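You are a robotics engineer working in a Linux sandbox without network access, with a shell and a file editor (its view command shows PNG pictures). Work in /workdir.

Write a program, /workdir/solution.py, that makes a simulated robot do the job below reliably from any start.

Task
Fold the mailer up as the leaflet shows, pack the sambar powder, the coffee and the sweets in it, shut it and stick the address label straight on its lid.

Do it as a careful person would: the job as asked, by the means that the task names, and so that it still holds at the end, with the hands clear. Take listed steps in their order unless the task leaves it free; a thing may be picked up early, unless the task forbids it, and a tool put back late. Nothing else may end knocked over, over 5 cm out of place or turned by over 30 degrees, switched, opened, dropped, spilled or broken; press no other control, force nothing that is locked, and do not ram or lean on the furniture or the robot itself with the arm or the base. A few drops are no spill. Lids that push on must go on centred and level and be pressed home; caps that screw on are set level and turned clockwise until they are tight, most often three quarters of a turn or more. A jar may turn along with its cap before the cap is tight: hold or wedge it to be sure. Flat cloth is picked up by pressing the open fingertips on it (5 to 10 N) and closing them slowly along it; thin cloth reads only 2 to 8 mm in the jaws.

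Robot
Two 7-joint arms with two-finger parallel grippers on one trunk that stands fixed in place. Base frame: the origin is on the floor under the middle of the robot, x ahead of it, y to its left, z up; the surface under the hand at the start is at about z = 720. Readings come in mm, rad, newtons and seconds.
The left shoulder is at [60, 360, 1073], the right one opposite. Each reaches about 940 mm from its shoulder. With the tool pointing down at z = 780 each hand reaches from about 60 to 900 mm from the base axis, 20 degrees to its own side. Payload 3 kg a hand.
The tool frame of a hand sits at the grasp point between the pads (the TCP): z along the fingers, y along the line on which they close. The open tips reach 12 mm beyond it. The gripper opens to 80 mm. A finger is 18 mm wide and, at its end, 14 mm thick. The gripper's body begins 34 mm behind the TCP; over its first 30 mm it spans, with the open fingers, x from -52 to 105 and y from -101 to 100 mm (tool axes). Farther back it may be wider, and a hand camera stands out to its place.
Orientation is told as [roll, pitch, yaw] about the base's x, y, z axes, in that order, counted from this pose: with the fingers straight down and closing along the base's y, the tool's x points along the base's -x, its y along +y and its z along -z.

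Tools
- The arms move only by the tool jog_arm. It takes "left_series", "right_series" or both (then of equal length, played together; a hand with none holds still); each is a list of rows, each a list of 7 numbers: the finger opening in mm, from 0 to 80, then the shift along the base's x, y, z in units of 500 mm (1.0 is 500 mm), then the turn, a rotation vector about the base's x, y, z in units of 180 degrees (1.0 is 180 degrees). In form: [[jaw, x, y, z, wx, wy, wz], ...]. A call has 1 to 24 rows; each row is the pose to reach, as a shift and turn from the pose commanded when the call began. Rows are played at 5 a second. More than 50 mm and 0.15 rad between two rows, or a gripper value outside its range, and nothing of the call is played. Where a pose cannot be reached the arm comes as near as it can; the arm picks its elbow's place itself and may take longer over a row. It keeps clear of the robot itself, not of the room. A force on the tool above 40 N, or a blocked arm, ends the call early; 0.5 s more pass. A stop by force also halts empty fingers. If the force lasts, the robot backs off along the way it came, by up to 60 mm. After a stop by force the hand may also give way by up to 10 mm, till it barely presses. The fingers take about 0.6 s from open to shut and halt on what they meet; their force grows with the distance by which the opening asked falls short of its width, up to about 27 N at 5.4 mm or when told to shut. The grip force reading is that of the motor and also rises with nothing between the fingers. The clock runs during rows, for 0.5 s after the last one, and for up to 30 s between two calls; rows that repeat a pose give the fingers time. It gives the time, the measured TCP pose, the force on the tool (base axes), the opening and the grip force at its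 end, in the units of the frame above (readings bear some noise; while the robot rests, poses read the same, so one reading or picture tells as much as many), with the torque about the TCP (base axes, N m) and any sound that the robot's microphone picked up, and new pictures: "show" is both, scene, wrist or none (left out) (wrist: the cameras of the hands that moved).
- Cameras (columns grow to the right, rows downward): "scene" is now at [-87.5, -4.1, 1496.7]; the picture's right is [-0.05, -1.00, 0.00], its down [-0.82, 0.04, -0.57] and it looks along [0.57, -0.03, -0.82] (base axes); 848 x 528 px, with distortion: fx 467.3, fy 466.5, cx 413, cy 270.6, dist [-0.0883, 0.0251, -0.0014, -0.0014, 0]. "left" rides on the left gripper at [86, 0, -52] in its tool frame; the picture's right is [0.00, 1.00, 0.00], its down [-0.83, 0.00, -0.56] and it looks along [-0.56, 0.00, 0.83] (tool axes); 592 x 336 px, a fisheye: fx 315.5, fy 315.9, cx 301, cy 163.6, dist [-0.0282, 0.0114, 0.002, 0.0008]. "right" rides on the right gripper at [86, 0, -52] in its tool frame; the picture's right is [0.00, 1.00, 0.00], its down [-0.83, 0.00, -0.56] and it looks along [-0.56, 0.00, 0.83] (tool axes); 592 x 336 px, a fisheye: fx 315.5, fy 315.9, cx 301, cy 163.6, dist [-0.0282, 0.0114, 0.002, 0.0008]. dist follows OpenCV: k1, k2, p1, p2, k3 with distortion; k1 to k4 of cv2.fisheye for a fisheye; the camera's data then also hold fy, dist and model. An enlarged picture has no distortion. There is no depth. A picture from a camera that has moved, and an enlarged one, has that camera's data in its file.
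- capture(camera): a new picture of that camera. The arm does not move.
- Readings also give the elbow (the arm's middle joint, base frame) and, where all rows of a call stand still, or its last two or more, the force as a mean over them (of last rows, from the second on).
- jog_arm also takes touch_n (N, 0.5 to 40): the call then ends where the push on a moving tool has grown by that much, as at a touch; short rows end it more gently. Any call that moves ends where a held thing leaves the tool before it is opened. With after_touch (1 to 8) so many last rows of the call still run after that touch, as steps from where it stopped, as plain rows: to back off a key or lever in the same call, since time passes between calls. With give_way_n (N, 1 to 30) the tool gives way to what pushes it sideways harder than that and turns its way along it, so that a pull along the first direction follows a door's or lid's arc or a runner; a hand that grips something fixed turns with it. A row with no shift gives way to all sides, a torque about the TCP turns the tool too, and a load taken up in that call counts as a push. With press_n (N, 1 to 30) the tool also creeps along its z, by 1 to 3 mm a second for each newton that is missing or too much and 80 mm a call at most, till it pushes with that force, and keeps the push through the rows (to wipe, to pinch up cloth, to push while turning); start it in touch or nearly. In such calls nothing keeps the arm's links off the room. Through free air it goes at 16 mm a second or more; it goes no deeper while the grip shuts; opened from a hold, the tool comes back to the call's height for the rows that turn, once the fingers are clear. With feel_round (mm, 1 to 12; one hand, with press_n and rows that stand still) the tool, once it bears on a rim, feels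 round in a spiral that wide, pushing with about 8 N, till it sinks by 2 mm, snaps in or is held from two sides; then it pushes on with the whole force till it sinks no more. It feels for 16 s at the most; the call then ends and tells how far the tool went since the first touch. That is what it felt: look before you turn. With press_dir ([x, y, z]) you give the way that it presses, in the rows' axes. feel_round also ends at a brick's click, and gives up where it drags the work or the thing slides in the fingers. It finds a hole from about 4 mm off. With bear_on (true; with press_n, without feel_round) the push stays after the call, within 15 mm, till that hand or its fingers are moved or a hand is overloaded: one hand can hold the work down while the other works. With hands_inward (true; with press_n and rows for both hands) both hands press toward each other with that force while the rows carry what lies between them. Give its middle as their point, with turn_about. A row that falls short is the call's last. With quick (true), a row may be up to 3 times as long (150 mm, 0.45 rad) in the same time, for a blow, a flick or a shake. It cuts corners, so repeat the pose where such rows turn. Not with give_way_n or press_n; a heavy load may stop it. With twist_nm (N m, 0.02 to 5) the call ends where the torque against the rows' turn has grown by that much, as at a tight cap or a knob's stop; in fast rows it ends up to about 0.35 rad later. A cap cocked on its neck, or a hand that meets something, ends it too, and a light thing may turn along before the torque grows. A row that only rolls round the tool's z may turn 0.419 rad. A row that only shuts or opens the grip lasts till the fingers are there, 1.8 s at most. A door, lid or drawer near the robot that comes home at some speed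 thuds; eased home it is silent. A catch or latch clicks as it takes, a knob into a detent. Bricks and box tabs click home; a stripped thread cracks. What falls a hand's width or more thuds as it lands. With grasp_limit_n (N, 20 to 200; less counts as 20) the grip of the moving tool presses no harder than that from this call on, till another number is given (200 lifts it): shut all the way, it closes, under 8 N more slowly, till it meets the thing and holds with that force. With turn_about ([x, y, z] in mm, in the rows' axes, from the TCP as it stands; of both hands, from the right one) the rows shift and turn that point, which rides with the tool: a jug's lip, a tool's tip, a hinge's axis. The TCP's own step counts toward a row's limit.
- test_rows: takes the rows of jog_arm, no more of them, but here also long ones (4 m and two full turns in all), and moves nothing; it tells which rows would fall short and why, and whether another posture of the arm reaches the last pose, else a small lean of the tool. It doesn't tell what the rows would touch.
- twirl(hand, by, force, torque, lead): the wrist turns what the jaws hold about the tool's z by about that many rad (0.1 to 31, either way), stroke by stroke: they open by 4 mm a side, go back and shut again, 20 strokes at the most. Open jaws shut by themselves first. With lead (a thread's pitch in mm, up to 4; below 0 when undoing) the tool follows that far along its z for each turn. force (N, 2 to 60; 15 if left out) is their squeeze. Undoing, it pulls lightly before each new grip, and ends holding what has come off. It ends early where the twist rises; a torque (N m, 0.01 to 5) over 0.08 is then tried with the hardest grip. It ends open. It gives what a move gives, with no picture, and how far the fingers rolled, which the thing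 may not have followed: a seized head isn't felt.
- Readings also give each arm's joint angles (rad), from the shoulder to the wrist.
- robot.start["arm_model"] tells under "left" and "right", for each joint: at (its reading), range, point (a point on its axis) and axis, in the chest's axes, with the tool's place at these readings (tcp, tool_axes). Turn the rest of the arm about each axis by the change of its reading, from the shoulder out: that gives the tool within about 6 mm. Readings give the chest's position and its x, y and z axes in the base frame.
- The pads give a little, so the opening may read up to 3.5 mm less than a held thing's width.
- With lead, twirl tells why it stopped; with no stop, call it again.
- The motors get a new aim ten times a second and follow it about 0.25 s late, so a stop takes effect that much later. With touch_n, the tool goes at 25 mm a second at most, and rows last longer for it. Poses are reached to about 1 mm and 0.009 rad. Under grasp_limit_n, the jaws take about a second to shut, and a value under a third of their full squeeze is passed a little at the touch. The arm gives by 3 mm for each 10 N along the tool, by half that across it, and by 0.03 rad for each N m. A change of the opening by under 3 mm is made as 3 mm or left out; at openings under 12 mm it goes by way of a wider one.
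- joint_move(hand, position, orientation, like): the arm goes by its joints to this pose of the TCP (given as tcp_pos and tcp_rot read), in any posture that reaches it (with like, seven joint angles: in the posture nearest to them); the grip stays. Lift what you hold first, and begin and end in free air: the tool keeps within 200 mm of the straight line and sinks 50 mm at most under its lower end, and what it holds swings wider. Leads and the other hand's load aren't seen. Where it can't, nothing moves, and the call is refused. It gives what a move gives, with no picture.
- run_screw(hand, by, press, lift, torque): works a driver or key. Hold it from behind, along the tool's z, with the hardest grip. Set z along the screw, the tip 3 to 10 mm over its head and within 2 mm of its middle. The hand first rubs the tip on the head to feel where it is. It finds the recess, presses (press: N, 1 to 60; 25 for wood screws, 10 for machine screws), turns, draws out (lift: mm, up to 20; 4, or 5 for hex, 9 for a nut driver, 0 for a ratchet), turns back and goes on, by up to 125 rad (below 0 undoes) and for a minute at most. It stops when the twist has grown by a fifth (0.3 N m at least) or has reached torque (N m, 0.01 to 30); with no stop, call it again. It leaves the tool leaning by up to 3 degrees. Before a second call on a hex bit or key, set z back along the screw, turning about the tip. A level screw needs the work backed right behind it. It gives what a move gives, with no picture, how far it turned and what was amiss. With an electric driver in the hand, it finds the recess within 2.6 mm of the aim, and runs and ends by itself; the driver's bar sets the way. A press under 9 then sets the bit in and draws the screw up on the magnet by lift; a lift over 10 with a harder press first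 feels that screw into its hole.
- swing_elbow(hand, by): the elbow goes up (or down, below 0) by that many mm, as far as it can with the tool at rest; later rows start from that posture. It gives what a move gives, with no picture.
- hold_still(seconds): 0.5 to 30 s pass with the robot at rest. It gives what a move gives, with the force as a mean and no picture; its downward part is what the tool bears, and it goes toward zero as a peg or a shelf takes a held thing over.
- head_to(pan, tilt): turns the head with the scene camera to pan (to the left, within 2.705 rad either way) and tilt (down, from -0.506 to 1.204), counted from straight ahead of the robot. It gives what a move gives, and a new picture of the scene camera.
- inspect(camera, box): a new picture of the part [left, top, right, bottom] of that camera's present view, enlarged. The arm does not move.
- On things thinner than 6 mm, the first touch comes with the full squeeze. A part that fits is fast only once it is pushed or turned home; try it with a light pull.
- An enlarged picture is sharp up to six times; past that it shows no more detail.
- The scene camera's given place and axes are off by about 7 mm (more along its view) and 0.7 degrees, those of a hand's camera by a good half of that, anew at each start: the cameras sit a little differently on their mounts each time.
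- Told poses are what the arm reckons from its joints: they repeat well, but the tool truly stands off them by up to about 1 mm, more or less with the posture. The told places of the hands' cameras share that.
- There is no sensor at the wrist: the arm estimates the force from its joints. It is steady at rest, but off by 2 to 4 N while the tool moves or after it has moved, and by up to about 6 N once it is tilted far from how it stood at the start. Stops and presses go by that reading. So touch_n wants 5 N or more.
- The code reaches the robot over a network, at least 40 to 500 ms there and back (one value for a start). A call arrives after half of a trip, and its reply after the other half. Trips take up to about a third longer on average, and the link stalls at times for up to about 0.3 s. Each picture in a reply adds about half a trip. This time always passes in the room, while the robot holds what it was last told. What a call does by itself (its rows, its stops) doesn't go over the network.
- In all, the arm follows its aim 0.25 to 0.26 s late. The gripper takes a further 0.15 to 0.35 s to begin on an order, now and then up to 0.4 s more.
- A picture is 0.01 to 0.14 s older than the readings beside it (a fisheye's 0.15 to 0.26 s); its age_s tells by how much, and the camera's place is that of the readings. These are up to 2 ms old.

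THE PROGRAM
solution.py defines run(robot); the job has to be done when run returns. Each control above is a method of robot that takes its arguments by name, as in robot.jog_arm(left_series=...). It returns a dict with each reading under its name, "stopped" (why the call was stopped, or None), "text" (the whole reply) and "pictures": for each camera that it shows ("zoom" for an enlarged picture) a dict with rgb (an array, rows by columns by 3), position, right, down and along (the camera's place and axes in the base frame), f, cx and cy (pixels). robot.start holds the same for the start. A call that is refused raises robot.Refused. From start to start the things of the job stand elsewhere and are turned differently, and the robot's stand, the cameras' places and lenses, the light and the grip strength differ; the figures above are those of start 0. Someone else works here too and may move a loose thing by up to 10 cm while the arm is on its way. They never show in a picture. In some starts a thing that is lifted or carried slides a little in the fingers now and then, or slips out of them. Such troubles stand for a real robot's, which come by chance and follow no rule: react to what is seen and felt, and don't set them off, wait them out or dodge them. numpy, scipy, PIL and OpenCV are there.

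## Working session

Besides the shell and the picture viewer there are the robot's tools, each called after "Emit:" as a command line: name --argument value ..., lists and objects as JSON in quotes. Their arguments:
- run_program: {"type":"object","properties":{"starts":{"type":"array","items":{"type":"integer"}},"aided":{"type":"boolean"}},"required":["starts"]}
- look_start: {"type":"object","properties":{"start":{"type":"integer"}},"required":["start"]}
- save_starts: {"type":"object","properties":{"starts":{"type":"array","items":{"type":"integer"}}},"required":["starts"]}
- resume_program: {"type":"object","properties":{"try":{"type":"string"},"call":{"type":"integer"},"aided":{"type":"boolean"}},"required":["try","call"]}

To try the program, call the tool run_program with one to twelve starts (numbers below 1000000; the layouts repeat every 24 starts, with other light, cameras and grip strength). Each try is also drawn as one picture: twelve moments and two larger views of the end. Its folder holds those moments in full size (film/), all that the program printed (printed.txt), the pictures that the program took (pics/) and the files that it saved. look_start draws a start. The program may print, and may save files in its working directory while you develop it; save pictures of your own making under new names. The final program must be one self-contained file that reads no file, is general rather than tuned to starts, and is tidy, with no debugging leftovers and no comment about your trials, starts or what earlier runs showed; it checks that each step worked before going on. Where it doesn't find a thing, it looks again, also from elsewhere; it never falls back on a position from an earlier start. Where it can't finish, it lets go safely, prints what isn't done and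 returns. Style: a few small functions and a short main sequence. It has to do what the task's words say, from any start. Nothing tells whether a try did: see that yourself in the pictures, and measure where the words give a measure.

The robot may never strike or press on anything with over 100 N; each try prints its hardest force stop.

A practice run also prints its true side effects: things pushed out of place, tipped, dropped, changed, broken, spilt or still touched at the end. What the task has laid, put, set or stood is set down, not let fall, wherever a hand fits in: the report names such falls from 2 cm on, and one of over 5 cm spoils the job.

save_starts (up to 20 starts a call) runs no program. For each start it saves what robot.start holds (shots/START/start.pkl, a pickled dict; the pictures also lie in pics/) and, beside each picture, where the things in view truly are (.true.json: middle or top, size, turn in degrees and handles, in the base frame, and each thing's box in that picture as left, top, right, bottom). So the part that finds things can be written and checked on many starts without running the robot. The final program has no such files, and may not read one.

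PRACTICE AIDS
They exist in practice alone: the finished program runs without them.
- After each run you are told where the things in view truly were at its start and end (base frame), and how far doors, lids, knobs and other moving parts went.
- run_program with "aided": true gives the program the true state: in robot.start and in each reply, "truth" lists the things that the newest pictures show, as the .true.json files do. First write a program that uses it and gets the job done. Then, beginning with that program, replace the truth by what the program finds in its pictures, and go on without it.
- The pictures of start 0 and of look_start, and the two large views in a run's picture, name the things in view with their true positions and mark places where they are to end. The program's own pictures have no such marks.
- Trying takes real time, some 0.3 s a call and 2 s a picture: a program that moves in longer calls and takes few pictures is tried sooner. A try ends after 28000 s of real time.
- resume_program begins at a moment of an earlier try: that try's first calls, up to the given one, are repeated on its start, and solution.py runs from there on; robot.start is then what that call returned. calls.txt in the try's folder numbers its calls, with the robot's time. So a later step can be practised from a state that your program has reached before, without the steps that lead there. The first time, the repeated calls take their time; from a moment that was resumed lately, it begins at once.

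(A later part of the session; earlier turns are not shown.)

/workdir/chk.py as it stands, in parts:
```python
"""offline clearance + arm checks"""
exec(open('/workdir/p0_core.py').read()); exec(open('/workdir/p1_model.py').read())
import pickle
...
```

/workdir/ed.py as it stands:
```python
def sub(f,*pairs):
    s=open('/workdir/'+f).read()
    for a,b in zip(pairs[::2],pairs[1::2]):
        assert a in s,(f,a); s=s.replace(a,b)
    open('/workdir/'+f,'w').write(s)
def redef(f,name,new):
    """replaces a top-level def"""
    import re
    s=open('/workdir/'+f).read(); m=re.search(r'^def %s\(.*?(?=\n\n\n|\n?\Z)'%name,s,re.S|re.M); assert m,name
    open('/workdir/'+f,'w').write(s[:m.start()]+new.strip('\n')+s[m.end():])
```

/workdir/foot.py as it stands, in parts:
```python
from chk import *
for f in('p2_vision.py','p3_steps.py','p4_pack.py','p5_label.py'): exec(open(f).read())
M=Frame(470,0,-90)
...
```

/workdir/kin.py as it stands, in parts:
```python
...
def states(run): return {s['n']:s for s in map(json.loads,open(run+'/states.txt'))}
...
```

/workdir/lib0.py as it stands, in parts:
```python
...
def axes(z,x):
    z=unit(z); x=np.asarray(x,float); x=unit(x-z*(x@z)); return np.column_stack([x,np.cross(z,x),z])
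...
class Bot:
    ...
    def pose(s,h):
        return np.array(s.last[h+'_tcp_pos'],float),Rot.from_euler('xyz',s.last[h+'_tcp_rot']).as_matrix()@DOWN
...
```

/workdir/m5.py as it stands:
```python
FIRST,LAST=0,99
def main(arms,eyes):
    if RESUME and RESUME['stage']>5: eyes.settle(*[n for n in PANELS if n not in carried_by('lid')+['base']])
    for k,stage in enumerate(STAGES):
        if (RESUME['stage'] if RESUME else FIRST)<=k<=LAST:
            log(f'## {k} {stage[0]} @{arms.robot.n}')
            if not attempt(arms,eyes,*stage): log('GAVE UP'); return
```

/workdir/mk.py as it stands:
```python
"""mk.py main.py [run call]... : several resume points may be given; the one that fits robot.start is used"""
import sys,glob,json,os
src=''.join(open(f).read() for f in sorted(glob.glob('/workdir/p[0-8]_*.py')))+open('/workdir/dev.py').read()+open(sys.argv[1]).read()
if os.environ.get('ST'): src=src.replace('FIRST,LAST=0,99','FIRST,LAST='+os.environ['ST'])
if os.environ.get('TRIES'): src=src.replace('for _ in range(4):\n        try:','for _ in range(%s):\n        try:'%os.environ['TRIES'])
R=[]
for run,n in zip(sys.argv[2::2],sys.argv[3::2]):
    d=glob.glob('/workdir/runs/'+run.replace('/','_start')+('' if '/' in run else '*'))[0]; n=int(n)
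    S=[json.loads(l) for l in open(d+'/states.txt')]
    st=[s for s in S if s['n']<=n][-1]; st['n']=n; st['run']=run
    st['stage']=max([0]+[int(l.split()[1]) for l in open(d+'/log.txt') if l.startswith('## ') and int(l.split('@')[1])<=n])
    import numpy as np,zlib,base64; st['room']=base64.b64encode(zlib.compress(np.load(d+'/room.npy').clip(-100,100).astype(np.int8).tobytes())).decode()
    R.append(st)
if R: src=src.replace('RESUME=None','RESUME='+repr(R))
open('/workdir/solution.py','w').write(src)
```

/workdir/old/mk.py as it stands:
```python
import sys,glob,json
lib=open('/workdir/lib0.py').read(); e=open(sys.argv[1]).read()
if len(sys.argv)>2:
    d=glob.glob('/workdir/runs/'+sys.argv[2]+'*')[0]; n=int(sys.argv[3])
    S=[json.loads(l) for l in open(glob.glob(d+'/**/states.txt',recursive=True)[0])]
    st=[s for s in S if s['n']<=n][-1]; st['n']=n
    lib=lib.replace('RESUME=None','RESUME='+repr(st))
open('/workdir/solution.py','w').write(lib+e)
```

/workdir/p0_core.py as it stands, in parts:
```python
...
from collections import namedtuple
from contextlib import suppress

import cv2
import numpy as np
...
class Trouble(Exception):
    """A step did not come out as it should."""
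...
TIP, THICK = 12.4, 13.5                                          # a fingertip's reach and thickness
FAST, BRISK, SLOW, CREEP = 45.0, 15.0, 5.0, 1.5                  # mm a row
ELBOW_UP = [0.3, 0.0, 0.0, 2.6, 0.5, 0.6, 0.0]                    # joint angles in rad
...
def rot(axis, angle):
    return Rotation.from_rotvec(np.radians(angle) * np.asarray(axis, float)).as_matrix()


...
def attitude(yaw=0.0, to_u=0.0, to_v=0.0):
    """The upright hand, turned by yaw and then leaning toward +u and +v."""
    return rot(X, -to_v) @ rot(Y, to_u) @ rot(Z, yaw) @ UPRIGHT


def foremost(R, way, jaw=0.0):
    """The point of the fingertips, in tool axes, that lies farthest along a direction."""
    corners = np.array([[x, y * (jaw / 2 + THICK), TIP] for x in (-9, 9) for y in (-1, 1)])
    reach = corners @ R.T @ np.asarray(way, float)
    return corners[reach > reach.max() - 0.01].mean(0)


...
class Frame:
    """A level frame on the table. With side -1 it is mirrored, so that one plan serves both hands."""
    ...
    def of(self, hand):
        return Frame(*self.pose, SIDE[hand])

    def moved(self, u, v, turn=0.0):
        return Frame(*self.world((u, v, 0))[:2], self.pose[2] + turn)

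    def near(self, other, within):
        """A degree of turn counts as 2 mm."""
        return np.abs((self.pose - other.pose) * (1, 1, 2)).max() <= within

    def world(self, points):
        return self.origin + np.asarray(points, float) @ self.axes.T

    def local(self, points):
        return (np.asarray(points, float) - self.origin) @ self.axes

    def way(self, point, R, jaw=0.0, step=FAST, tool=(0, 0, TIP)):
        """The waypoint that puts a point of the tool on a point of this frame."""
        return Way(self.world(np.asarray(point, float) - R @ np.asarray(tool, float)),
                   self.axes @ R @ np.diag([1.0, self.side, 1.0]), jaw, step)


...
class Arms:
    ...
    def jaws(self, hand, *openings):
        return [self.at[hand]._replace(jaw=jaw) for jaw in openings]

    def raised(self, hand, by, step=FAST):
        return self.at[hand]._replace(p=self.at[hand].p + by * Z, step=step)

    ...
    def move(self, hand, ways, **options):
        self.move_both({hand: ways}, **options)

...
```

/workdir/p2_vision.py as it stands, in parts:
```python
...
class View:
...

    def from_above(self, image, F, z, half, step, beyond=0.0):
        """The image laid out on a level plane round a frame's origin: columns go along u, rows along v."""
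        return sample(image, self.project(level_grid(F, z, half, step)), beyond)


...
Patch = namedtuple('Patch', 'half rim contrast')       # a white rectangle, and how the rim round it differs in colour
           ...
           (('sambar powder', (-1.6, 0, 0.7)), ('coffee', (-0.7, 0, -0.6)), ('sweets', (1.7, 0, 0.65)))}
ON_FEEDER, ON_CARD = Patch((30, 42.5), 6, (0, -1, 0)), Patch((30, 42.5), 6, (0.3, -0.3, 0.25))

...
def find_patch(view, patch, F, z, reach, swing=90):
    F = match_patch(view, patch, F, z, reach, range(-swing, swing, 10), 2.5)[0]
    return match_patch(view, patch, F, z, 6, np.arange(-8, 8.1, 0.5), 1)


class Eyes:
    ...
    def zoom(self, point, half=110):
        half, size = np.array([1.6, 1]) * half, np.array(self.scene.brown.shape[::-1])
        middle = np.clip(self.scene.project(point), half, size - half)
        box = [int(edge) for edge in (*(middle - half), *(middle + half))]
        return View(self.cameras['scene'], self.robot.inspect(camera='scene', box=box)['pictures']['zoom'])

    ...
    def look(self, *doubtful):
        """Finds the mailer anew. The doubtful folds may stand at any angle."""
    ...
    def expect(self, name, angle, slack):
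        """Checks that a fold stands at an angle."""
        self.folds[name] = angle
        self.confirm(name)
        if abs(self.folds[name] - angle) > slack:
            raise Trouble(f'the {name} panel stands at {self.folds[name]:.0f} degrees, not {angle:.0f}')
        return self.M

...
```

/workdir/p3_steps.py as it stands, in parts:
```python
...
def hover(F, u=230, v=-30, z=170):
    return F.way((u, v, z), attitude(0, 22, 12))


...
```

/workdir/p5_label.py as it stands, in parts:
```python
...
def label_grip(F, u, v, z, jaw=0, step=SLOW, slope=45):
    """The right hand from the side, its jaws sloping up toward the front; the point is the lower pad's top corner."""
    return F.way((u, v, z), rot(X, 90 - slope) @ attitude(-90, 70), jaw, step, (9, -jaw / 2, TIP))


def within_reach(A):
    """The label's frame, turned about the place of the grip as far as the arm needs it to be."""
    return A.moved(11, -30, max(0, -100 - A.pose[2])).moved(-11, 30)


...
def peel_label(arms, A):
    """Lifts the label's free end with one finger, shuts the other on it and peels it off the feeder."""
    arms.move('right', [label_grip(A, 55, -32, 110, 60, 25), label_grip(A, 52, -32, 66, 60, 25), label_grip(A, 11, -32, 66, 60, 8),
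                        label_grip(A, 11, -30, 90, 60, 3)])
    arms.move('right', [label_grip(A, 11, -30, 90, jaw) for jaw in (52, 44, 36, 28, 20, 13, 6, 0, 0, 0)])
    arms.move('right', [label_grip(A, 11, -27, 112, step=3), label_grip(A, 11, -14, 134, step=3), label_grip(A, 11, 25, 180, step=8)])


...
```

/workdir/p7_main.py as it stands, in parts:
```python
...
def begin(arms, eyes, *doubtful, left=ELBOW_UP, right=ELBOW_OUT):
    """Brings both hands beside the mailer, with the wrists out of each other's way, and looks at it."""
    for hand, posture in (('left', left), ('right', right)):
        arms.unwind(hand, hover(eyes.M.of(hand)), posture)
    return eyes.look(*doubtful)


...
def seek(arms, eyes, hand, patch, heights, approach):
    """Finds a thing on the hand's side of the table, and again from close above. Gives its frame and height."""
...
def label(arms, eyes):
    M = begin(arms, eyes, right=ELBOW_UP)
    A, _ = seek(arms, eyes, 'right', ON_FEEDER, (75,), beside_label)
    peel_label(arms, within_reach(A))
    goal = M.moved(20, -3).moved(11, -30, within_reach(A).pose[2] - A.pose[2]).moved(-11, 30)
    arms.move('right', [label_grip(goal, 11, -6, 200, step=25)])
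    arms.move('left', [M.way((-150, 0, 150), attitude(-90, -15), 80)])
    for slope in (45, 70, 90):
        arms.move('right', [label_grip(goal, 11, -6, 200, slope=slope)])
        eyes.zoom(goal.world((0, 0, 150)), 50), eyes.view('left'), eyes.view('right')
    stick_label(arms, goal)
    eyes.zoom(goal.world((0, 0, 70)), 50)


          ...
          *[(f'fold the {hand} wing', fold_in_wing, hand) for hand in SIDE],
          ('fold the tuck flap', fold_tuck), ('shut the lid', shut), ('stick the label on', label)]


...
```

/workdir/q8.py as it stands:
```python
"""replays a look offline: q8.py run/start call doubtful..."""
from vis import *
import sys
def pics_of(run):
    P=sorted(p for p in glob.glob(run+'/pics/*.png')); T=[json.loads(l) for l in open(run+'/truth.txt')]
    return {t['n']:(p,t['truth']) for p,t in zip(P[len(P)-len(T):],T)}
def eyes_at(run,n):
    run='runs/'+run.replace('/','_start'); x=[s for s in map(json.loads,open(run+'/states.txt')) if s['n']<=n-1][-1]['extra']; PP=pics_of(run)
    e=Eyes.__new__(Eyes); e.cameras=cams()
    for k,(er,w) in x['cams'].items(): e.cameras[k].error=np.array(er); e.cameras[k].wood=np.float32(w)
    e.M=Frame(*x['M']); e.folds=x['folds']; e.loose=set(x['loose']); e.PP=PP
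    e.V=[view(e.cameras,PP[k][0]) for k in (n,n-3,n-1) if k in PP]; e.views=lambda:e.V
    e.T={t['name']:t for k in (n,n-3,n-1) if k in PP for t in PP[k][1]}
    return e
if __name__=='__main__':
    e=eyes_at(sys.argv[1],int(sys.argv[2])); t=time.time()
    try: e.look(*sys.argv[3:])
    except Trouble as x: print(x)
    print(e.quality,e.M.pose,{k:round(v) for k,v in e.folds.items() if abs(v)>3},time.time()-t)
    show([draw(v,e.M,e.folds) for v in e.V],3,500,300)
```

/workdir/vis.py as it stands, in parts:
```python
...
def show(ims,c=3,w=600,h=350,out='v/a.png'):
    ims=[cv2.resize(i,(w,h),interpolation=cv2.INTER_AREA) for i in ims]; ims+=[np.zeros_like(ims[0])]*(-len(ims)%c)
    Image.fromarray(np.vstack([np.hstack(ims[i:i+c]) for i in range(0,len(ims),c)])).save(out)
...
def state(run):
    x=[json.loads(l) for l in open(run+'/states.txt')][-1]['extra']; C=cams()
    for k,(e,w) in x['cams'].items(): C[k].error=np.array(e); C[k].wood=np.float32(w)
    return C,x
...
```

```bash
cd /workdir && export OMP_NUM_THREADS=1 && python3 - <<'EOF'
from ed import *
sub('p0_core.py','from contextlib import suppress\n','from contextlib import suppress\nfrom copy import copy\n')
sub('p2_vision.py','''    def from_above(self''','''    def turned(self, R, about):
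        """The same picture, as if the room were turned about a point."""
        view = copy(self)
        view.eye, view.axes = about + R @ (self.eye - about), self.axes @ R.T
        return view

    def from_above(self''')
EOF
cat > q9.py <<'EOF'
from q8 import *
e=eyes_at('077/26',556); v=e.V[0]; G=e.M.moved(20,-3)
t=e.T['address label']; print(t, G.local(t['centre']))
w=v.turned(rot(G.axes[:,0],90),G.world((11,-6,200)))
F=G.moved(0,24)
im=w.from_above(w.picture['rgb'],F,200,(70,80),0.4)[::-1]; c=w.from_above(w.colours,F,200,(70,80),0.4)[::-1]
for p in ((200,175),(200,50),(30,175),(360,175),(280,250)): print(p,c[p[0]-3:p[0]+3,p[1]-3:p[1]+3].mean((0,1)))
for con in ((0,0,1),(0.3,-0.3,1),(0,-0.3,1)):
    L,s=find_patch(w,Patch((30,42.5),6,con),F,200,20,40); print(con,F.local(L.origin),L.pose[2]-F.pose[2],s)
z=view(e.cameras,e.PP[570][0]); 
L,s=find_patch(z,ON_CARD,G,70,30,30); print('lid',L.pose,s)
z0=view(e.cameras,e.PP[530][0]); L,s=find_patch(z0,ON_CARD,G,70,30,30); print('bare lid',L.pose,s)
c2=z.from_above(z.colours,G,70,(70,80),0.4); print(c2[200,120:130].mean(0),c2[200,60:70].mean(0))
show([im]+[np.uint8(np.clip(c[...,[k]*3]*128+128,0,255)) for k in range(3)],4,300,340)
EOF
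python3 q9.py 2>&1 | tail -20
```

```text
{'name': 'address label', 'centre': [490.0, -50.0, 889.0], 'size': [60.0, 85.0, 0.0], 'yaw': -89.0, 'tilt': 89, 'foot_top_z': [846.0, 932.0]} [  0.64  -5.21 169.  ]
(200, 175) [ 0.09  0.4  -0.52]
(200, 50) [-0.11 -0.05 -0.02]
(30, 175) [ 0.22 -0.32  0.06]
(360, 175) [ 0.07 -0.06  0.04]
(280, 250) [ 0.   -0.   -0.58]
(0, 0, 1) [ 1.02 -0.51  0.  ] -0.5 0.5437220931053162
(0.3, -0.3, 1) [ 1.  -0.5  0. ] 0.0 0.39937078952789307
(0, -0.3, 1) [ 1.02 -0.51  0.  ] -0.5 0.458354115486145
lid [500.22 -51.8  -90.67] 0.837151050567627
bare lid [481.41 -43.71 -81.67] 0.05626300349831581
[ 0.25  0.78 -0.57] [ 0.48  0.3  -0.13]
```

View /workdir/v/a.png

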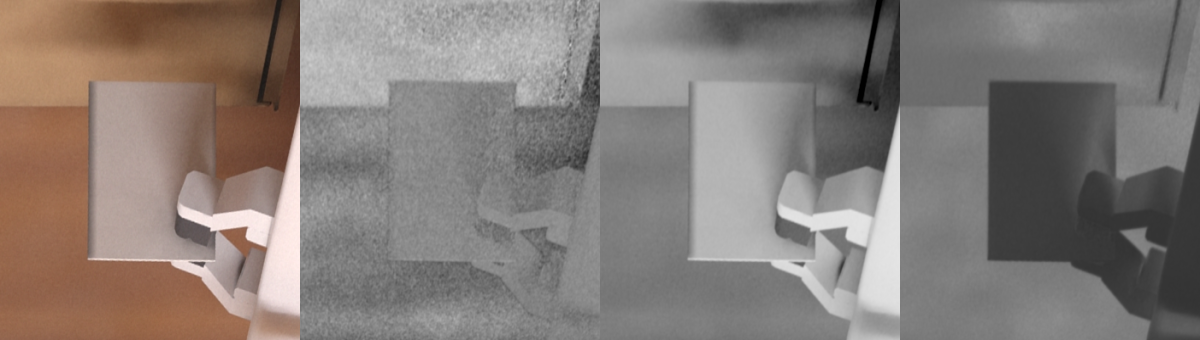

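```bash
cd /workdir && export OMP_NUM_THREADS=1 && python3 - <<'EOF'
from ed import *
sub('p2_vision.py','ON_FEEDER, ON_CARD = Patch((30, 42.5), 6, (0, -1, 0)), Patch((30, 42.5), 6, (0.3, -0.3, 0.25))',
 'ON_FEEDER, IN_JAWS, ON_CARD = (Patch((30, 42.5), 6, contrast) for contrast in ((0, -1, 0), (0, 0, 0.4), (0.2, -0.4, 0.35)))')
redef('p5_label.py','dab','''
def hang_label(arms, eyes):
    """Lets the label hang before the head's camera. Gives the shift and turn from it to where it should be in the jaws."""
    A = eyes.M.moved(20, 30)
    arms.move('right', [label_grip(A, 11, -30, 200, 0, 25, slope) for slope in (60, 90)])
    view = eyes.zoom(A.world((0, -30, 160)), 50).turned(rot(A.axes[:, 0], 90), A.world((11, -30, 200)))
    found, score = find_patch(view, IN_JAWS, A, 200, 20, 40)
    if score < 0.5:
        raise Trouble('the label is not in the jaws')
    return *found.local(A.origin)[:2], A.pose[2] - found.pose[2]


def dab(A, u, v):
    """Waypoints that press the label down with the left fingertips."""
    R = attitude(-90, -20)
    return [A.way((u, v, z), R, 0, step, foremost(R, -Z)) for z, step in ((78, BRISK), (67, CREEP), (67, CREEP), (67, CREEP), (78, SLOW))]
''')
redef('p5_label.py','stick_label','''
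def lay_label(arms, goal, A):
    """Sets the label's far edge on the lid, holds it there with the left hand and lets the near end down."""
    arms.move('right', [label_grip(A, 11, -6, 190, step=25), label_grip(A, 11, -6, 140, step=10)])
    arms.move('right', [label_grip(A, 11, v, z, 0, 3, slope) for v, z, slope in ((-6, 130, 45), (-15, 118, 52), (-14, 110, 66), (-12, 106, 76))])
    arms.move('left', [goal.way((-60, 28, 130), attitude(-90, -20))] + dab(goal, -10, 28)[:-1])
    arms.move('right', [label_grip(A, 11, -12, 106, 13, SLOW, 76)] * 2 + [label_grip(A, 11, -62, 100, 60, 3, 76)])
    arms.move('right', [label_grip(A, 160, -65, 160, 50, 25, 76), hover(goal)])
    arms.move('left', dab(goal, -10, 28)[-1:] + [way for v in (28, 9, -10, -29) for u in (0, -21, 21) for way in dab(goal, u, v)])
    arms.move('left', [arms.raised('left', 60, 20), hover(goal.of('left'))])
''')
redef('p7_main.py','label','''
def take_label(arms, eyes):
    begin(arms, eyes, right=ELBOW_UP)
    peel_label(arms, within_reach(seek(arms, eyes, 'right', ON_FEEDER, (75,), beside_label)[0]))
    hang_label(arms, eyes)


def stick_label(arms, eyes):
    offset = hang_label(arms, eyes)
    goal = eyes.look().moved(20, 0)
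    lay_label(arms, goal, goal.moved(0, -2).moved(*offset))
    M = eyes.expect('lid', 90, 5)
    found, score = find_patch(eyes.zoom(M.world((20, 0, 70)), 50), ON_CARD, M.moved(20, 0), 70, 20, 30)
    if score < 0.5 or not found.near(M.moved(20, 0), 12):
        raise Trouble('the label does not lie straight on the lid')
''')
sub('p7_main.py',"('shut the lid', shut), ('stick the label on', label)]","('shut the lid', shut),\n          ('peel the label off', take_label), ('stick the label on', stick_label)]")
EOF
cat fake.py | head -50; python3 fake.py 2>&1 | tail -5
```

```text
"""dry run of the stages with perfect eyes: checks row limits, sums time"""
from vis import *
import pickle
class R:
    class Refused(Exception): pass
    def __init__(s):
        s.start=pickle.load(open('/workdir/shots/5/start.pkl','rb')); s.r=dict(s.start); s.r['text']='click'; s.t=0; s.held=2.7; s.n=0
    def out(s): s.r=dict(s.r); s.r['t']=s.t; s.n+=1; return s.r
    def jog_arm(s,**kw):
        n=0
        if 'grasp_limit_n' in kw: s.held=43.5 if kw['grasp_limit_n']==20 else 2.7
        for h in('left','right'):
            if h+'_series' in kw:
                A=np.array([[0]*7]+kw[h+'_series']); n=len(A)-1; assert n<=24
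                assert np.linalg.norm(np.diff(A[:,1:4],axis=0),axis=1).max()*500<=50
                Q=Rotation.from_rotvec(A[:,4:]*np.pi); assert (Q[1:]*Q[:-1].inv()).magnitude().max()<=0.15
                s.r[h+'_finger_gap']=max(s.held,A[-1,0])
        s.t+=n*0.2+0.7; return s.out()
    def hold_still(s,seconds): s.t+=seconds; return s.out()
    def capture(s,**kw): s.t+=0.2; return s.out()
    def inspect(s,**kw): r=s.capture(); r['pictures']['zoom']=r['pictures']['scene']; return r
    joint_move=head_to=swing_elbow=capture
class E(Eyes):
    def look(s,*a): s.robot.t+=3; s.robot.n+=4; return s.M
import vis; vis.find_patch=lambda view,patch,F,*a:(F,0.9)
r=R(); arms=Arms(r); eyes=E(r); eyes.M=Frame(489,-22,-83); eyes.room=np.load('runs/069_start29/room.npy')
for st in STAGES[1:]: print(st[0],attempt(arms,eyes,*st),round(r.t),r.n)
retreat(arms,eyes)
fold the left wing True 561 352
fold the tuck flap True 593 369
shut the lid True 636 390
peel the label off True 666 410
stick the label on True 743 436
```

```bash
cd /workdir && TRIES=2 python3 mk.py m5.py
```

```text
(no output)
```

Emit:
run_program --starts '[24,27,29,32]' --aided true

```text
start 24: the program ran to its end; ended at 433 s after 237 calls; force stops 3, the hardest at 47 N; side effects: none; picture: runs/078_start24/film.png
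truly, at the start (base frame, mm): mailer middle [494.0, -84.0, 721.0], turned -129.0 degrees; sambar powder middle [461.0, 183.0, 738.0], turned 35.0 degrees; mailer inside top [497.0, -86.0, 723.0], turned -129.0 degrees; coffee middle [407.0, 249.0, 738.0], turned 39.0 degrees; sweets middle [354.0, 314.0, 738.0], turned 43.0 degrees; address label middle [454.0, -413.0, 795.0], turned -104.0 degrees; parcel goods board middle [407.0, 249.0, 724.0], turned 39.0 degrees; mailer lid middle [630.0, -195.0, 721.0], turned to -0.0 degrees (shut 90.0, open 0.0); mailer back wall middle [562.0, -140.0, 721.0], turned to -0.0 degrees (shut 90.0, open 0.0); mailer right lid wing middle [561.0, -278.0, 721.0], turned to 0.0 degrees (shut 90.0, open 0.0); mailer tuck flap middle [694.0, -247.0, 721.0], turned to -0.0 degrees (shut 90.0, open 0.0); mailer right back ear middle [489.0, -227.0, 721.0], turned to 0.0 degrees (shut 90.0, open 0.0); mailer left lid wing middle [697.0, -111.0, 721.0], turned to 0.0 degrees (shut 90.0, open 0.0); mailer left front ear middle [498.0, 60.0, 721.0], turned to -0.0 degrees (shut 90.0, open 0.0); mailer left back ear middle [633.0, -50.0, 721.0], turned to 0.0 degrees (shut 90.0, open 0.0); mailer left inner wall middle [622.0, 74.0, 721.0], turned to 0.0 degrees (shut 90.0, open 0.0)
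truly, at the end (base frame, mm): mailer middle [531.0, -97.0, 721.0], turned -106.0 degrees; sambar powder middle [461.0, 183.0, 738.0], turned 35.0 degrees; mailer inside top [535.0, -98.0, 723.0], turned -106.0 degrees; coffee middle [407.0, 249.0, 738.0], turned 39.0 degrees; sweets middle [354.0, 314.0, 738.0], turned 43.0 degrees; address label middle [454.0, -413.0, 795.0], turned -104.0 degrees; mailer right lid wing middle [568.0, -219.0, 842.0], turned to 0.0 degrees (shut 90.0, open 0.0); mailer left lid wing middle [625.0, -11.0, 842.0], turned to 0.1 degrees (shut 90.0, open 0.0); mailer left inner wall middle [561.0, 12.0, 808.0], turned to -7.0 degrees (shut 90.0, open 0.0); mailer left wall top middle [567.0, 33.0, 778.0], turned to 80.6 degrees (shut 90.0, open 0.0); mailer tuck flap middle [604.0, -117.0, 925.0], turned to 1.4 degrees (shut 90.0, open 0.0); label feeder middle [494.0, -423.0, 757.0], turned -104.0 degrees; mailer right front ear middle [441.0, -190.0, 754.0], turned to 0.0 degrees (shut 90.0, open 0.0); mailer right inner wall middle [476.0, -292.0, 723.0], turned to 1.1 degrees (shut 90.0, open 0.0); mailer left outer wall middle [562.0, 14.0, 749.0], turned to 51.2 degrees (shut 90.0, open 0.0); mailer left front ear middle [519.0, 1.0, 759.0], turned to 87.2 degrees (shut 90.0, open 0.0)
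truly, parts that move: mailer lid turns from 90 (shut) to 0 (open) degrees: -0 at the start, -0 to 10.9 on the way, 1 at the end; mailer back wall turns from 90 (shut) to 0 (open) degrees: -0 at the start, -0 to 145.9 on the way, 82.7 at the end; mailer right lid wing turns from 90 (shut) to 0 (open) degrees: 0 at the start, 0 to 0 on the way, 0 at the end; mailer tuck flap turns from 90 (shut) to 0 (open) degrees: -0 at the start, -0 to 6.5 on the way, 1.4 at the end; mailer right back ear turns from 90 (shut) to 0 (open) degrees: 0 at the start, -22.5 to 0 on the way, -9.4 at the end; mailer left lid wing turns from 90 (shut) to 0 (open) degrees: 0 at the start, 0 to 1.3 on the way, 0.1 at the end; mailer left front ear turns from 90 (shut) to 0 (open) degrees: -0 at the start, -0 to 152 on the way, 87.2 at the end; mailer left back ear turns from 90 (shut) to 0 (open) degrees: 0 at the start, -22.5 to 145.4 on the way, 84 at the end

start 27: the program ran to its end; ended at 387 s after 218 calls; force stops 1, the hardest at 49 N; side effects: none; picture: runs/078_start27/film.png
truly, at the start (base frame, mm): mailer middle [375.0, 193.0, 721.0], turned -90.0 degrees; sambar powder middle [432.0, 492.0, 738.0], turned -36.0 degrees; mailer inside top [379.0, 193.0, 723.0], turned -90.0 degrees; coffee middle [478.0, 563.0, 738.0], turned -32.0 degrees; sweets middle [524.0, 635.0, 738.0], turned -28.0 degrees; address label middle [338.0, -176.0, 795.0], turned -120.0 degrees; mailer right back ear middle [463.0, 80.0, 721.0], turned to 0.0 degrees (shut 90.0, open 0.0); mailer right lid wing middle [551.0, 87.0, 721.0], turned to 0.0 degrees (shut 90.0, open 0.0); mailer right outer wall middle [376.0, 65.0, 721.0], turned to -0.0 degrees (shut 90.0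, open 0.0); mailer right wall top middle [376.0, 27.0, 721.0], turned to 0.0 degrees (shut 90.0, open 0.0); mailer right inner wall middle [376.0, -10.0, 721.0], turned to 0.0 degrees (shut 90.0, open 0.0); mailer back wall middle [463.0, 194.0, 721.0], turned to -0.0 degrees (shut 90.0, open 0.0); mailer lid middle [550.0, 195.0, 721.0], turned to -0.0 degrees (shut 90.0, open 0.0); mailer right front ear middle [288.0, 79.0, 721.0], turned to -0.0 degrees (shut 90.0, open 0.0); parcel goods board middle [478.0, 563.0, 724.0], turned -32.0 degrees; mailer tuck flap middle [633.0, 195.0, 721.0], turned to -0.0 degrees (shut 90.0, open 0.0)
truly, at the end (base frame, mm): mailer middle [500.0, 120.0, 721.0], turned -101.0 degrees; sambar powder middle [432.0, 492.0, 738.0], turned -36.0 degrees; mailer inside top [504.0, 119.0, 723.0], turned -101.0 degrees; coffee middle [478.0, 563.0, 738.0], turned -32.0 degrees; sweets middle [524.0, 635.0, 738.0], turned -28.0 degrees; address label middle [338.0, -176.0, 795.0], turned -120.0 degrees; mailer left lid wing middle [599.0, 210.0, 840.0], turned to 1.1 degrees (shut 90.0, open 0.0); mailer right lid wing middle [558.0, -1.0, 840.0], turned to 0.0 degrees (shut 90.0, open 0.0); mailer left inner wall middle [521.0, 226.0, 795.0], turned to 74.3 degrees (shut 90.0, open 0.0); mailer left wall top middle [527.0, 256.0, 778.0], turned to 31.4 degrees (shut 90.0, open 0.0); label feeder middle [373.0, -196.0, 757.0], turned -120.0 degrees; mailer tuck flap middle [595.0, 101.0, 922.0], turned to 1.4 degrees (shut 90.0, open 0.0); mailer right front ear middle [419.0, 20.0, 754.0], turned to -0.0 degrees (shut 90.0, open 0.0); mailer left outer wall middle [522.0, 234.0, 748.0], turned to 50.2 degrees (shut 90.0, open 0.0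); mailer left front ear middle [482.0, 217.0, 759.0], turned to 87.4 degrees (shut 90.0, open 0.0); mailer right inner wall middle [460.0, -79.0, 724.0], turned to 1.2 degrees (shut 90.0, open 0.0)
truly, parts that move: mailer right back ear turns from 90 (shut) to 0 (open) degrees: 0 at the start, -20 to 0 on the way, -7.7 at the end; mailer right lid wing turns from 90 (shut) to 0 (open) degrees: 0 at the start, 0 to 0 on the way, 0 at the end; mailer right outer wall turns from 90 (shut) to 0 (open) degrees: -0 at the start, -0 to 2.7 on the way, 0.4 at the end; mailer right wall top turns from 90 (shut) to 0 (open) degrees: 0 at the start, -0.1 to 2.9 on the way, 1.2 at the end; mailer right inner wall turns from 90 (shut) to 0 (open) degrees: 0 at the start, -0.2 to 1.2 on the way, 1.2 at the end; mailer back wall turns from 90 (shut) to 0 (open) degrees: -0 at the start, -0 to 145 on the way, 77.3 at the end; mailer lid turns from 90 (shut) to 0 (open) degrees: -0 at the start, -0 to 10.6 on the way, 0.6 at the end; mailer right front ear turns from 90 (shut) to 0 (open) degrees: -0 at the start, -0 to -0 on the way, -0 at the end

start 29: the program ran to its end; ended at 431 s after 226 calls; force stops 1, the hardest at 40 N; side effects: none; picture: runs/078_start29/film.png
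truly, at the start (base frame, mm): mailer middle [489.0, -22.0, 721.0], turned -83.0 degrees; sambar powder middle [494.0, 397.0, 738.0], turned -135.0 degrees; mailer inside top [493.0, -22.0, 723.0], turned -83.0 degrees; coffee middle [558.0, 342.0, 738.0], turned -131.0 degrees; sweets middle [623.0, 287.0, 738.0], turned -127.0 degrees; address label middle [505.0, -467.0, 795.0], turned -46.0 degrees; mailer right back ear middle [590.0, -124.0, 721.0], turned to 0.0 degrees (shut 90.0, open 0.0); mailer right wall top middle [510.0, -187.0, 721.0], turned to 0.0 degrees (shut 90.0, open 0.0); mailer right outer wall middle [505.0, -149.0, 721.0], turned to -0.0 degrees (shut 90.0, open 0.0); mailer right inner wall middle [515.0, -224.0, 721.0], turned to 0.0 degrees (shut 90.0, open 0.0); mailer right lid wing middle [677.0, -107.0, 721.0], turned to 0.0 degrees (shut 90.0, open 0.0); mailer back wall middle [577.0, -11.0, 721.0], turned to -0.0 degrees (shut 90.0, open 0.0); mailer right front ear middle [417.0, -146.0, 721.0], turned to -0.0 degrees (shut 90.0, open 0.0); mailer lid middle [663.0, 0.0, 721.0], turned to -0.0 degrees (shut 90.0, open 0.0); mailer left inner wall middle [464.0, 179.0, 721.0], turned to 0.0 degrees (shut 90.0, open 0.0); mailer front wall middle [402.0, -34.0, 721.0], turned to 0.0 degrees (shut 90.0, open 0.0)
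truly, at the end (base frame, mm): mailer middle [491.0, -71.0, 721.0], turned -87.0 degrees; sambar powder middle [494.0, 397.0, 738.0], turned -135.0 degrees; mailer inside top [495.0, -70.0, 723.0], turned -87.0 degrees; coffee middle [558.0, 342.0, 738.0], turned -131.0 degrees; sweets middle [623.0, 287.0, 738.0], turned -127.0 degrees; address label middle [505.0, -467.0, 795.0], turned -46.0 degrees; mailer right lid wing middle [565.0, -174.0, 842.0], turned to 0.0 degrees (shut 90.0, open 0.0); mailer left lid wing middle [553.0, 40.0, 842.0], turned to 1.1 degrees (shut 90.0, open 0.0); mailer left wall top middle [484.0, 65.0, 779.0], turned to 45.2 degrees (shut 90.0, open 0.0); mailer left inner wall middle [486.0, 32.0, 791.0], turned to 68.4 degrees (shut 90.0, open 0.0); mailer tuck flap middle [567.0, -66.0, 925.0], turned to 1.4 degrees (shut 90.0, open 0.0); mailer right front ear middle [437.0, -188.0, 754.0], turned to 0.1 degrees (shut 90.0, open 0.0); mailer left outer wall middle [485.0, 44.0, 749.0], turned to 51.6 degrees (shut 90.0, open 0.0); mailer right inner wall middle [503.0, -273.0, 724.0], turned to 1.2 degrees (shut 90.0, open 0.0); mailer left front ear middle [450.0, 18.0, 759.0], turned to 88.9 degrees (shut 90.0, open 0.0); label feeder middle [534.0, -439.0, 757.0], turned -46.0 degrees
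truly, parts that move: mailer right back ear turns from 90 (shut) to 0 (open) degrees: 0 at the start, -20.9 to 0 on the way, -8.5 at the end; mailer right wall top turns from 90 (shut) to 0 (open) degrees: 0 at the start, 0 to 3.1 on the way, 1.2 at the end; mailer right outer wall turns from 90 (shut) to 0 (open) degrees: -0 at the start, -0 to 2.7 on the way, 0.5 at the end; mailer right inner wall turns from 90 (shut) to 0 (open) degrees: 0 at the start, 0 to 1.2 on the way, 1.2 at the end; mailer right lid wing turns from 90 (shut) to 0 (open) degrees: 0 at the start, 0 to 0 on the way, 0 at the end; mailer back wall turns from 90 (shut) to 0 (open) degrees: -0 at the start, -0 to 145.4 on the way, 83.1 at the end; mailer right front ear turns from 90 (shut) to 0 (open) degrees: -0 at the start, -0 to 0.1 on the way, 0.1 at the end; mailer lid turns from 90 (shut) to 0 (open) degrees: -0 at the start, -0 to 10.7 on the way, 1 at the end

start 32: the program ran to its end; ended at 491 s after 234 calls; force stops 1, the hardest at 45 N; side effects: none; picture: runs/078_start32/film.png
truly, at the start (base frame, mm): mailer middle [456.0, 125.0, 721.0], turned -134.0 degrees; sambar powder middle [611.0, 497.0, 738.0], turned 73.0 degrees; mailer inside top [459.0, 122.0, 723.0], turned -134.0 degrees; coffee middle [528.0, 516.0, 738.0], turned 77.0 degrees; sweets middle [445.0, 535.0, 738.0], turned 81.0 degrees; address label middle [441.0, -204.0, 795.0], turned -112.0 degrees; mailer back wall middle [520.0, 63.0, 721.0], turned to -0.0 degrees (shut 90.0, open 0.0); mailer lid middle [582.0, 3.0, 721.0], turned to -0.0 degrees (shut 90.0, open 0.0); mailer left back ear middle [598.0, 146.0, 721.0], turned to 0.0 degrees (shut 90.0, open 0.0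); mailer left lid wing middle [657.0, 80.0, 721.0], turned to 0.0 degrees (shut 90.0, open 0.0); mailer right back ear middle [439.0, -18.0, 721.0], turned to 0.0 degrees (shut 90.0, open 0.0); parcel goods board middle [528.0, 516.0, 724.0], turned 77.0 degrees; mailer left outer wall middle [545.0, 217.0, 721.0], turned to -0.0 degrees (shut 90.0, open 0.0); mailer right lid wing middle [507.0, -74.0, 721.0], turned to 0.0 degrees (shut 90.0, open 0.0); mailer left wall top middle [572.0, 244.0, 721.0], turned to 0.0 degrees (shut 90.0, open 0.0); mailer right outer wall middle [367.0, 33.0, 721.0], turned to -0.0 degrees (shut 90.0, open 0.0)
truly, at the end (base frame, mm): mailer middle [500.0, 109.0, 721.0], turned -99.0 degrees; sambar powder middle [611.0, 497.0, 738.0], turned 73.0 degrees; mailer inside top [504.0, 109.0, 723.0], turned -99.0 degrees; coffee middle [528.0, 516.0, 738.0], turned 77.0 degrees; sweets middle [445.0, 535.0, 738.0], turned 81.0 degrees; address label middle [441.0, -204.0, 795.0], turned -112.0 degrees; mailer right lid wing middle [547.0, -7.0, 842.0], turned to 0.0 degrees (shut 90.0, open 0.0); mailer left lid wing middle [581.0, 205.0, 842.0], turned to 0.1 degrees (shut 90.0, open 0.0); mailer left wall top middle [522.0, 245.0, 778.0], turned to 45.5 degrees (shut 90.0, open 0.0); mailer left inner wall middle [517.0, 212.0, 791.0], turned to 68.2 degrees (shut 90.0, open 0.0); mailer tuck flap middle [570.0, 98.0, 926.0], turned to 1.5 degrees (shut 90.0, open 0.0); label feeder middle [479.0, -219.0, 757.0], turned -112.0 degrees; mailer right front ear middle [423.0, 7.0, 754.0], turned to -0.8 degrees (shut 90.0, open 0.0); mailer right inner wall middle [468.0, -91.0, 724.0], turned to 1.2 degrees (shut 90.0, open 0.0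); mailer left outer wall middle [519.0, 224.0, 748.0], turned to 50.2 degrees (shut 90.0, open 0.0); mailer left front ear middle [479.0, 205.0, 758.0], turned to 86.7 degrees (shut 90.0, open 0.0)
truly, parts that move: mailer back wall turns from 90 (shut) to 0 (open) degrees: -0 at the start, -0 to 145.4 on the way, 84.4 at the end; mailer lid turns from 90 (shut) to 0 (open) degrees: -0 at the start, -0 to 10.5 on the way, 1.3 at the end; mailer left back ear turns from 90 (shut) to 0 (open) degrees: 0 at the start, -21 to 145.2 on the way, 89.5 at the end; mailer left lid wing turns from 90 (shut) to 0 (open) degrees: 0 at the start, 0 to 1.3 on the way, 0.1 at the end; mailer right back ear turns from 90 (shut) to 0 (open) degrees: 0 at the start, -21 to 0 on the way, -8.5 at the end; mailer left outer wall turns from 90 (shut) to 0 (open) degrees: -0 at the start, -0 to 90.4 on the way, 50.2 at the end; mailer right lid wing turns from 90 (shut) to 0 (open) degrees: 0 at the start, 0 to 0 on the way, 0 at the end; mailer left wall top turns from 90 (shut) to 0 (open) degrees: 0 at the start, -0.3 to 89 on the way, 45.5 at the end
```

```bash
cd /workdir && cat > ls_ <<'EOF'
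#!/bin/bash
# short log: only troubles, stops, errors
./lg $1 | grep -E '^==|STOP|>>|GAVE|ERR|TILT|\|\||Trace|Error|File|Q0\.[0-6]|/[0-9]' | grep -v 'click' | cut -c1-${2:-170}
EOF
chmod +x ls_; ./ls_ 078
```

```text
== 078_start24
[148] ? t=241 Q0.78 M(530 -90 -105) RW=-9/0
[185] ?LO t=319 Q0.70 M(530 -90 -105) RW=-8/0 LO=44 LI=11/1
  [196] || left SHORT: row 1 (row 1: the arm can't take that pose from this posture; short by 0.0 mm and 0.07 rad)
  [197] STOP stopped in row 2 (left hand): the force on the tool passed its limit at 40 N (the readings are from after the 
  [197] >> Could not fold the left side: stopped in row 2 (left hand): the force on the tool passed its limit at 40 N (the readings are from after the stop); the commande
[229] ?b t=407 Q0.76 M(531 -93 -105) b=83 RW=-9/0 LFE=77/87
  [231] STOP stopped in row 16 (left hand): the force on the tool passed its limit at 44 N (the readings are from after the
  [232] STOP stopped in row 7 (left hand): the force on the tool passed its limit at 47 N (the readings are from after the 
  [232] >> Could not fold the left side: stopped in row 7 (left hand): the force on the tool passed its limit at 47 N (the readings are from after the stop); the commande
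GAVE UP
== 078_start27
[140] ? t=225 Q0.84 M(445 145 -98) f=90 b=81 RW=-11/0
  [150] || left SHORT: row 19 (row 19: the arm would meet the other arm; short by 6.0 mm and 0.0 rad)
  [151] || left SHORT: row 2 (row 2: the arm would meet the other arm; short by 6.0 mm and 0.0 rad)
  [151] >> Could not fold the left side: out of reach, approached as far as the arm can: row 2 (row 2: the arm would meet the other arm; short by 6.0 mm and 0.0 rad)
[200] ?LO t=335 Q0.70 M(500 119 -102) b=77 t=41 LO=44 LI=10/1
  [211] || left SHORT: row 1 (row 1: the arm can't take that pose from this posture; short by 0.0 mm and 0.052 rad)
  [212] STOP stopped in row 2 (left hand): the force on the tool passed its limit at 49 N (the readings are from after the 
  [212] >> Could not fold the left side: stopped in row 2 (left hand): the force on the tool passed its limit at 49 N (the readings are from after the stop); the commande
GAVE UP
== 078_start29
[66] ?f t=87 Q0.67 M(494 -30 -89) f=29
[185] ?LO t=335 Q0.80 M(491 -70 -87) RW=-11/0 LO=44 LI=11/1
  [193] STOP stopped in row 4 (left hand): the force on the tool passed its limit at 40 N (the readings are from after the 
[214] LO,LT t=400 Q0.85 M(492 -70 -87) RW=-0 LBE=103 LO=90 LT=87/69 LI=56/109
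[221] ? t=411 Q0.50 M(492 -70 -87)
  [221] >> Could not fold the left side: the mailer is not to be made out
GAVE UP
== 078_start32
[174] ?b t=325 Q0.77 M(501 110 -99) b=83 t=12 RW=-11/0
[185] ?LO t=348 Q0.77 M(500 109 -99) t=-0 RW=-14/0 LO=44
  [193] STOP stopped in row 4 (left hand): the force on the tool passed its limit at 45 N (the readings are from after the 
[213] LO,LT t=414 Q0.81 M(501 109 -99) RW=0 LO=90 LT=82/70 LI=55/107
[220] ? t=427 Q0.74 M(500 110 -99) RW=-11/0 LFE=81/90 LT=107 LI=36
[229] ?b t=448 Q0.17 M(500 110 -99) b=87 RW=-11/0
  [229] >> Could not fold the left side: the mailer is not to be made out
GAVE UP
```

```bash
cd /workdir && export OMP_NUM_THREADS=1 && ./lg 078_start29 | sed -n '/## 4/,$p' | cut -c1-150; grep -m1 -A0 "STOP" runs/078_start29/log.txt >/dev/null; grep -m1 ">> Could" runs/078_start24/log.txt | cut -c170-700; cat > st.py <<'EOF'
"""st.py run/start from to hand: commanded tip pose, joints per call"""
from vis import *
import sys
run='runs/'+sys.argv[1].replace('/','_start'); a,b=int(sys.argv[2]),int(sys.argv[3])
for s in map(json.loads,open(run+'/states.txt')):
    if a<=s['n']<=b:
        M=Frame(*s['extra']['M']); o=str(s['n'])
        for h in sys.argv[4:]:
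            p,R,j=s[h]; R=np.array(R); F=M.of(h)
            o+=f" {F.local(np.array(p)+TIP*R[:,2]).round(0)} z{(F.axes.T@R[:,2]).round(2)} j{j:.0f} q{np.round(s['q'][h],2)}"
        print(o)
EOF
python3 st.py 078/29 185 206 left; sed -n 186,204p runs/078_start29/calls.txt | tr '\n' ';'
```

```text
## 4 fold the left side @124
[133] LO,LBE,LFE t=233 Q0.90 M(487 -29 -89)
[140] ? t=245 Q0.86 M(486 -31 -89) f=90 b=82
[148] ? t=253 Q0.83 M(490 -69 -87) b=79 t=19
[157] ?LBE t=276 Q0.78 M(490 -69 -87) b=70 LBE=82
[165] ?LFE t=293 Q0.75 M(491 -69 -87) LFE=89
[174] ?b t=313 Q0.77 M(490 -70 -87) b=84 t=1
[185] ?LO t=335 Q0.80 M(491 -70 -87) RW=-11/0 LO=44 LI=11/1
  [193] STOP stopped in row 4 (left hand): the force on the tool passed its limit at 40 N (the readings are from after the 
  [198] >> Could not fold the left side: the tabs have not clicked home
[214] LO,LT t=400 Q0.85 M(492 -70 -87) RW=-0 LBE=103 LO=90 LT=87/69 LI=56/109
[221] ? t=411 Q0.50 M(492 -70 -87)
  [221] >> Could not fold the left side: the mailer is not to be made out
GAVE UP
ed pose is now the measured one
185 [215. -15. 150.] z[-0.42  0.   -0.91] j0 q[ 1.2   0.09 -0.74  2.58  1.07  0.5  -0.44]
186 [103. -12.  90.] z[ 0.  0. -1.] j70 q[ 1.52  0.56 -0.8   2.25  0.73  0.61  0.22]
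187 [ 85. -12.  28.] z[ 0.  0. -1.] j25 q[ 1.42  0.72 -0.65  2.15  0.86  0.55  0.17]
188 [ 89. -12.  31.] z[ 0.1   0.   -0.99] j0 q[ 1.48  0.75 -0.72  2.14  0.76  0.61  0.27]
189 [ 91. -12.  22.] z[ 0.12 -0.   -0.99] j0 q[ 1.47  0.75 -0.71  2.13  0.74  0.62  0.29]
190 [ 90. -12.  23.] z[ 0.  0. -1.] j13 q[ 1.39  0.71 -0.63  2.16  0.84  0.53  0.17]
191 [ 89. -12.  31.] z[ 0.1   0.   -0.99] j0 q[ 1.46  0.74 -0.7   2.14  0.73  0.61  0.28]
192 [ 91. -12.  21.] z[ 0.12 -0.   -0.99] j0 q[ 1.45  0.74 -0.69  2.13  0.71  0.61  0.3 ]
193 [ 89. -13.  28.] z[ 0.07  0.   -1.  ] j13 q[ 1.42  0.72 -0.66  2.15  0.75  0.57  0.26]
194 [ 90. -12.  23.] z[ 0.  0. -1.] j13 q[ 1.37  0.7  -0.6   2.17  0.82  0.51  0.18]
195 [ 89. -12.  31.] z[ 0.1   0.   -0.99] j0 q[ 1.44  0.73 -0.67  2.14  0.71  0.59  0.3 ]
196 [ 91. -12.  20.] z[ 0.12 -0.   -0.99] j0 q[ 1.43  0.73 -0.67  2.14  0.69  0.6   0.32]
197 [ 90. -12.  23.] z[ 0.  0. -1.] j13 q[ 1.35  0.69 -0.58  2.17  0.8   0.5   0.2 ]
198 [230. -30. 170.] z[-0.37 -0.19 -0.91] j0 q[ 1.23  0.03 -0.86  2.55  0.72  0.74 -0.12]
199 [256. -17. 233.] z[-0.37 -0.19 -0.91] j0 q[ 1.17 -0.19 -0.9   2.52  0.38  0.84  0.1 ]
200 [230. -30. 280.] z[-0.37 -0.19 -0.91] j0 q[ 1.11 -0.31 -0.77  2.51  0.28  0.9   0.28]
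201 [230. -30. 280.] z[-0.37 -0.19 -0.91] j0 q[ 1.11 -0.31 -0.77  2.51  0.29  0.9   0.28]
202 [230. -30. 280.] z[-0.37 -0.19 -0.91] j0 q[ 1.11 -0.31 -0.77  2.51  0.29  0.9   0.28]
203 [230. -30. 280.] z[-0.37 -0.19 -0.91] j0 q[ 1.11 -0.31 -0.77  2.51  0.29  0.9   0.28]
204 [230. -30. 170.] z[-0.37 -0.19 -0.91] j0 q[ 1.22  0.03 -0.86  2.54  0.72  0.74 -0.12]
205 [230. -30. 170.] z[-0.37 -0.19 -0.91] j0 q[ 0.52  0.02 -0.15  2.55  0.69  0.73 -0.1 ]
206 [230. -30. 170.] z[-0.37 -0.19 -0.91] j0 q[-0.54  0.03  0.9   2.55  0.66  0.72 -0.08]
186 343.6 s jog_arm;187 348.5 s jog_arm;188 350.1 s jog_arm;189 354.0 s jog_arm;190 356.6 s jog_arm;191 358.5 s jog_arm;192 362.4 s jog_arm;193 365.0 s jog_arm;194 366.0 s jog_arm;195 367.9 s jog_arm;196 372.0 s jog_arm;197 374.4 s jog_arm;198 378.8 s jog_arm;199 380.4 s jog_arm;200 381.7 s jog_arm;201 383.6 s jog_arm;202 385.3 s jog_arm;203 389.1 s jog_arm;204 390.5 s jog_arm;
```

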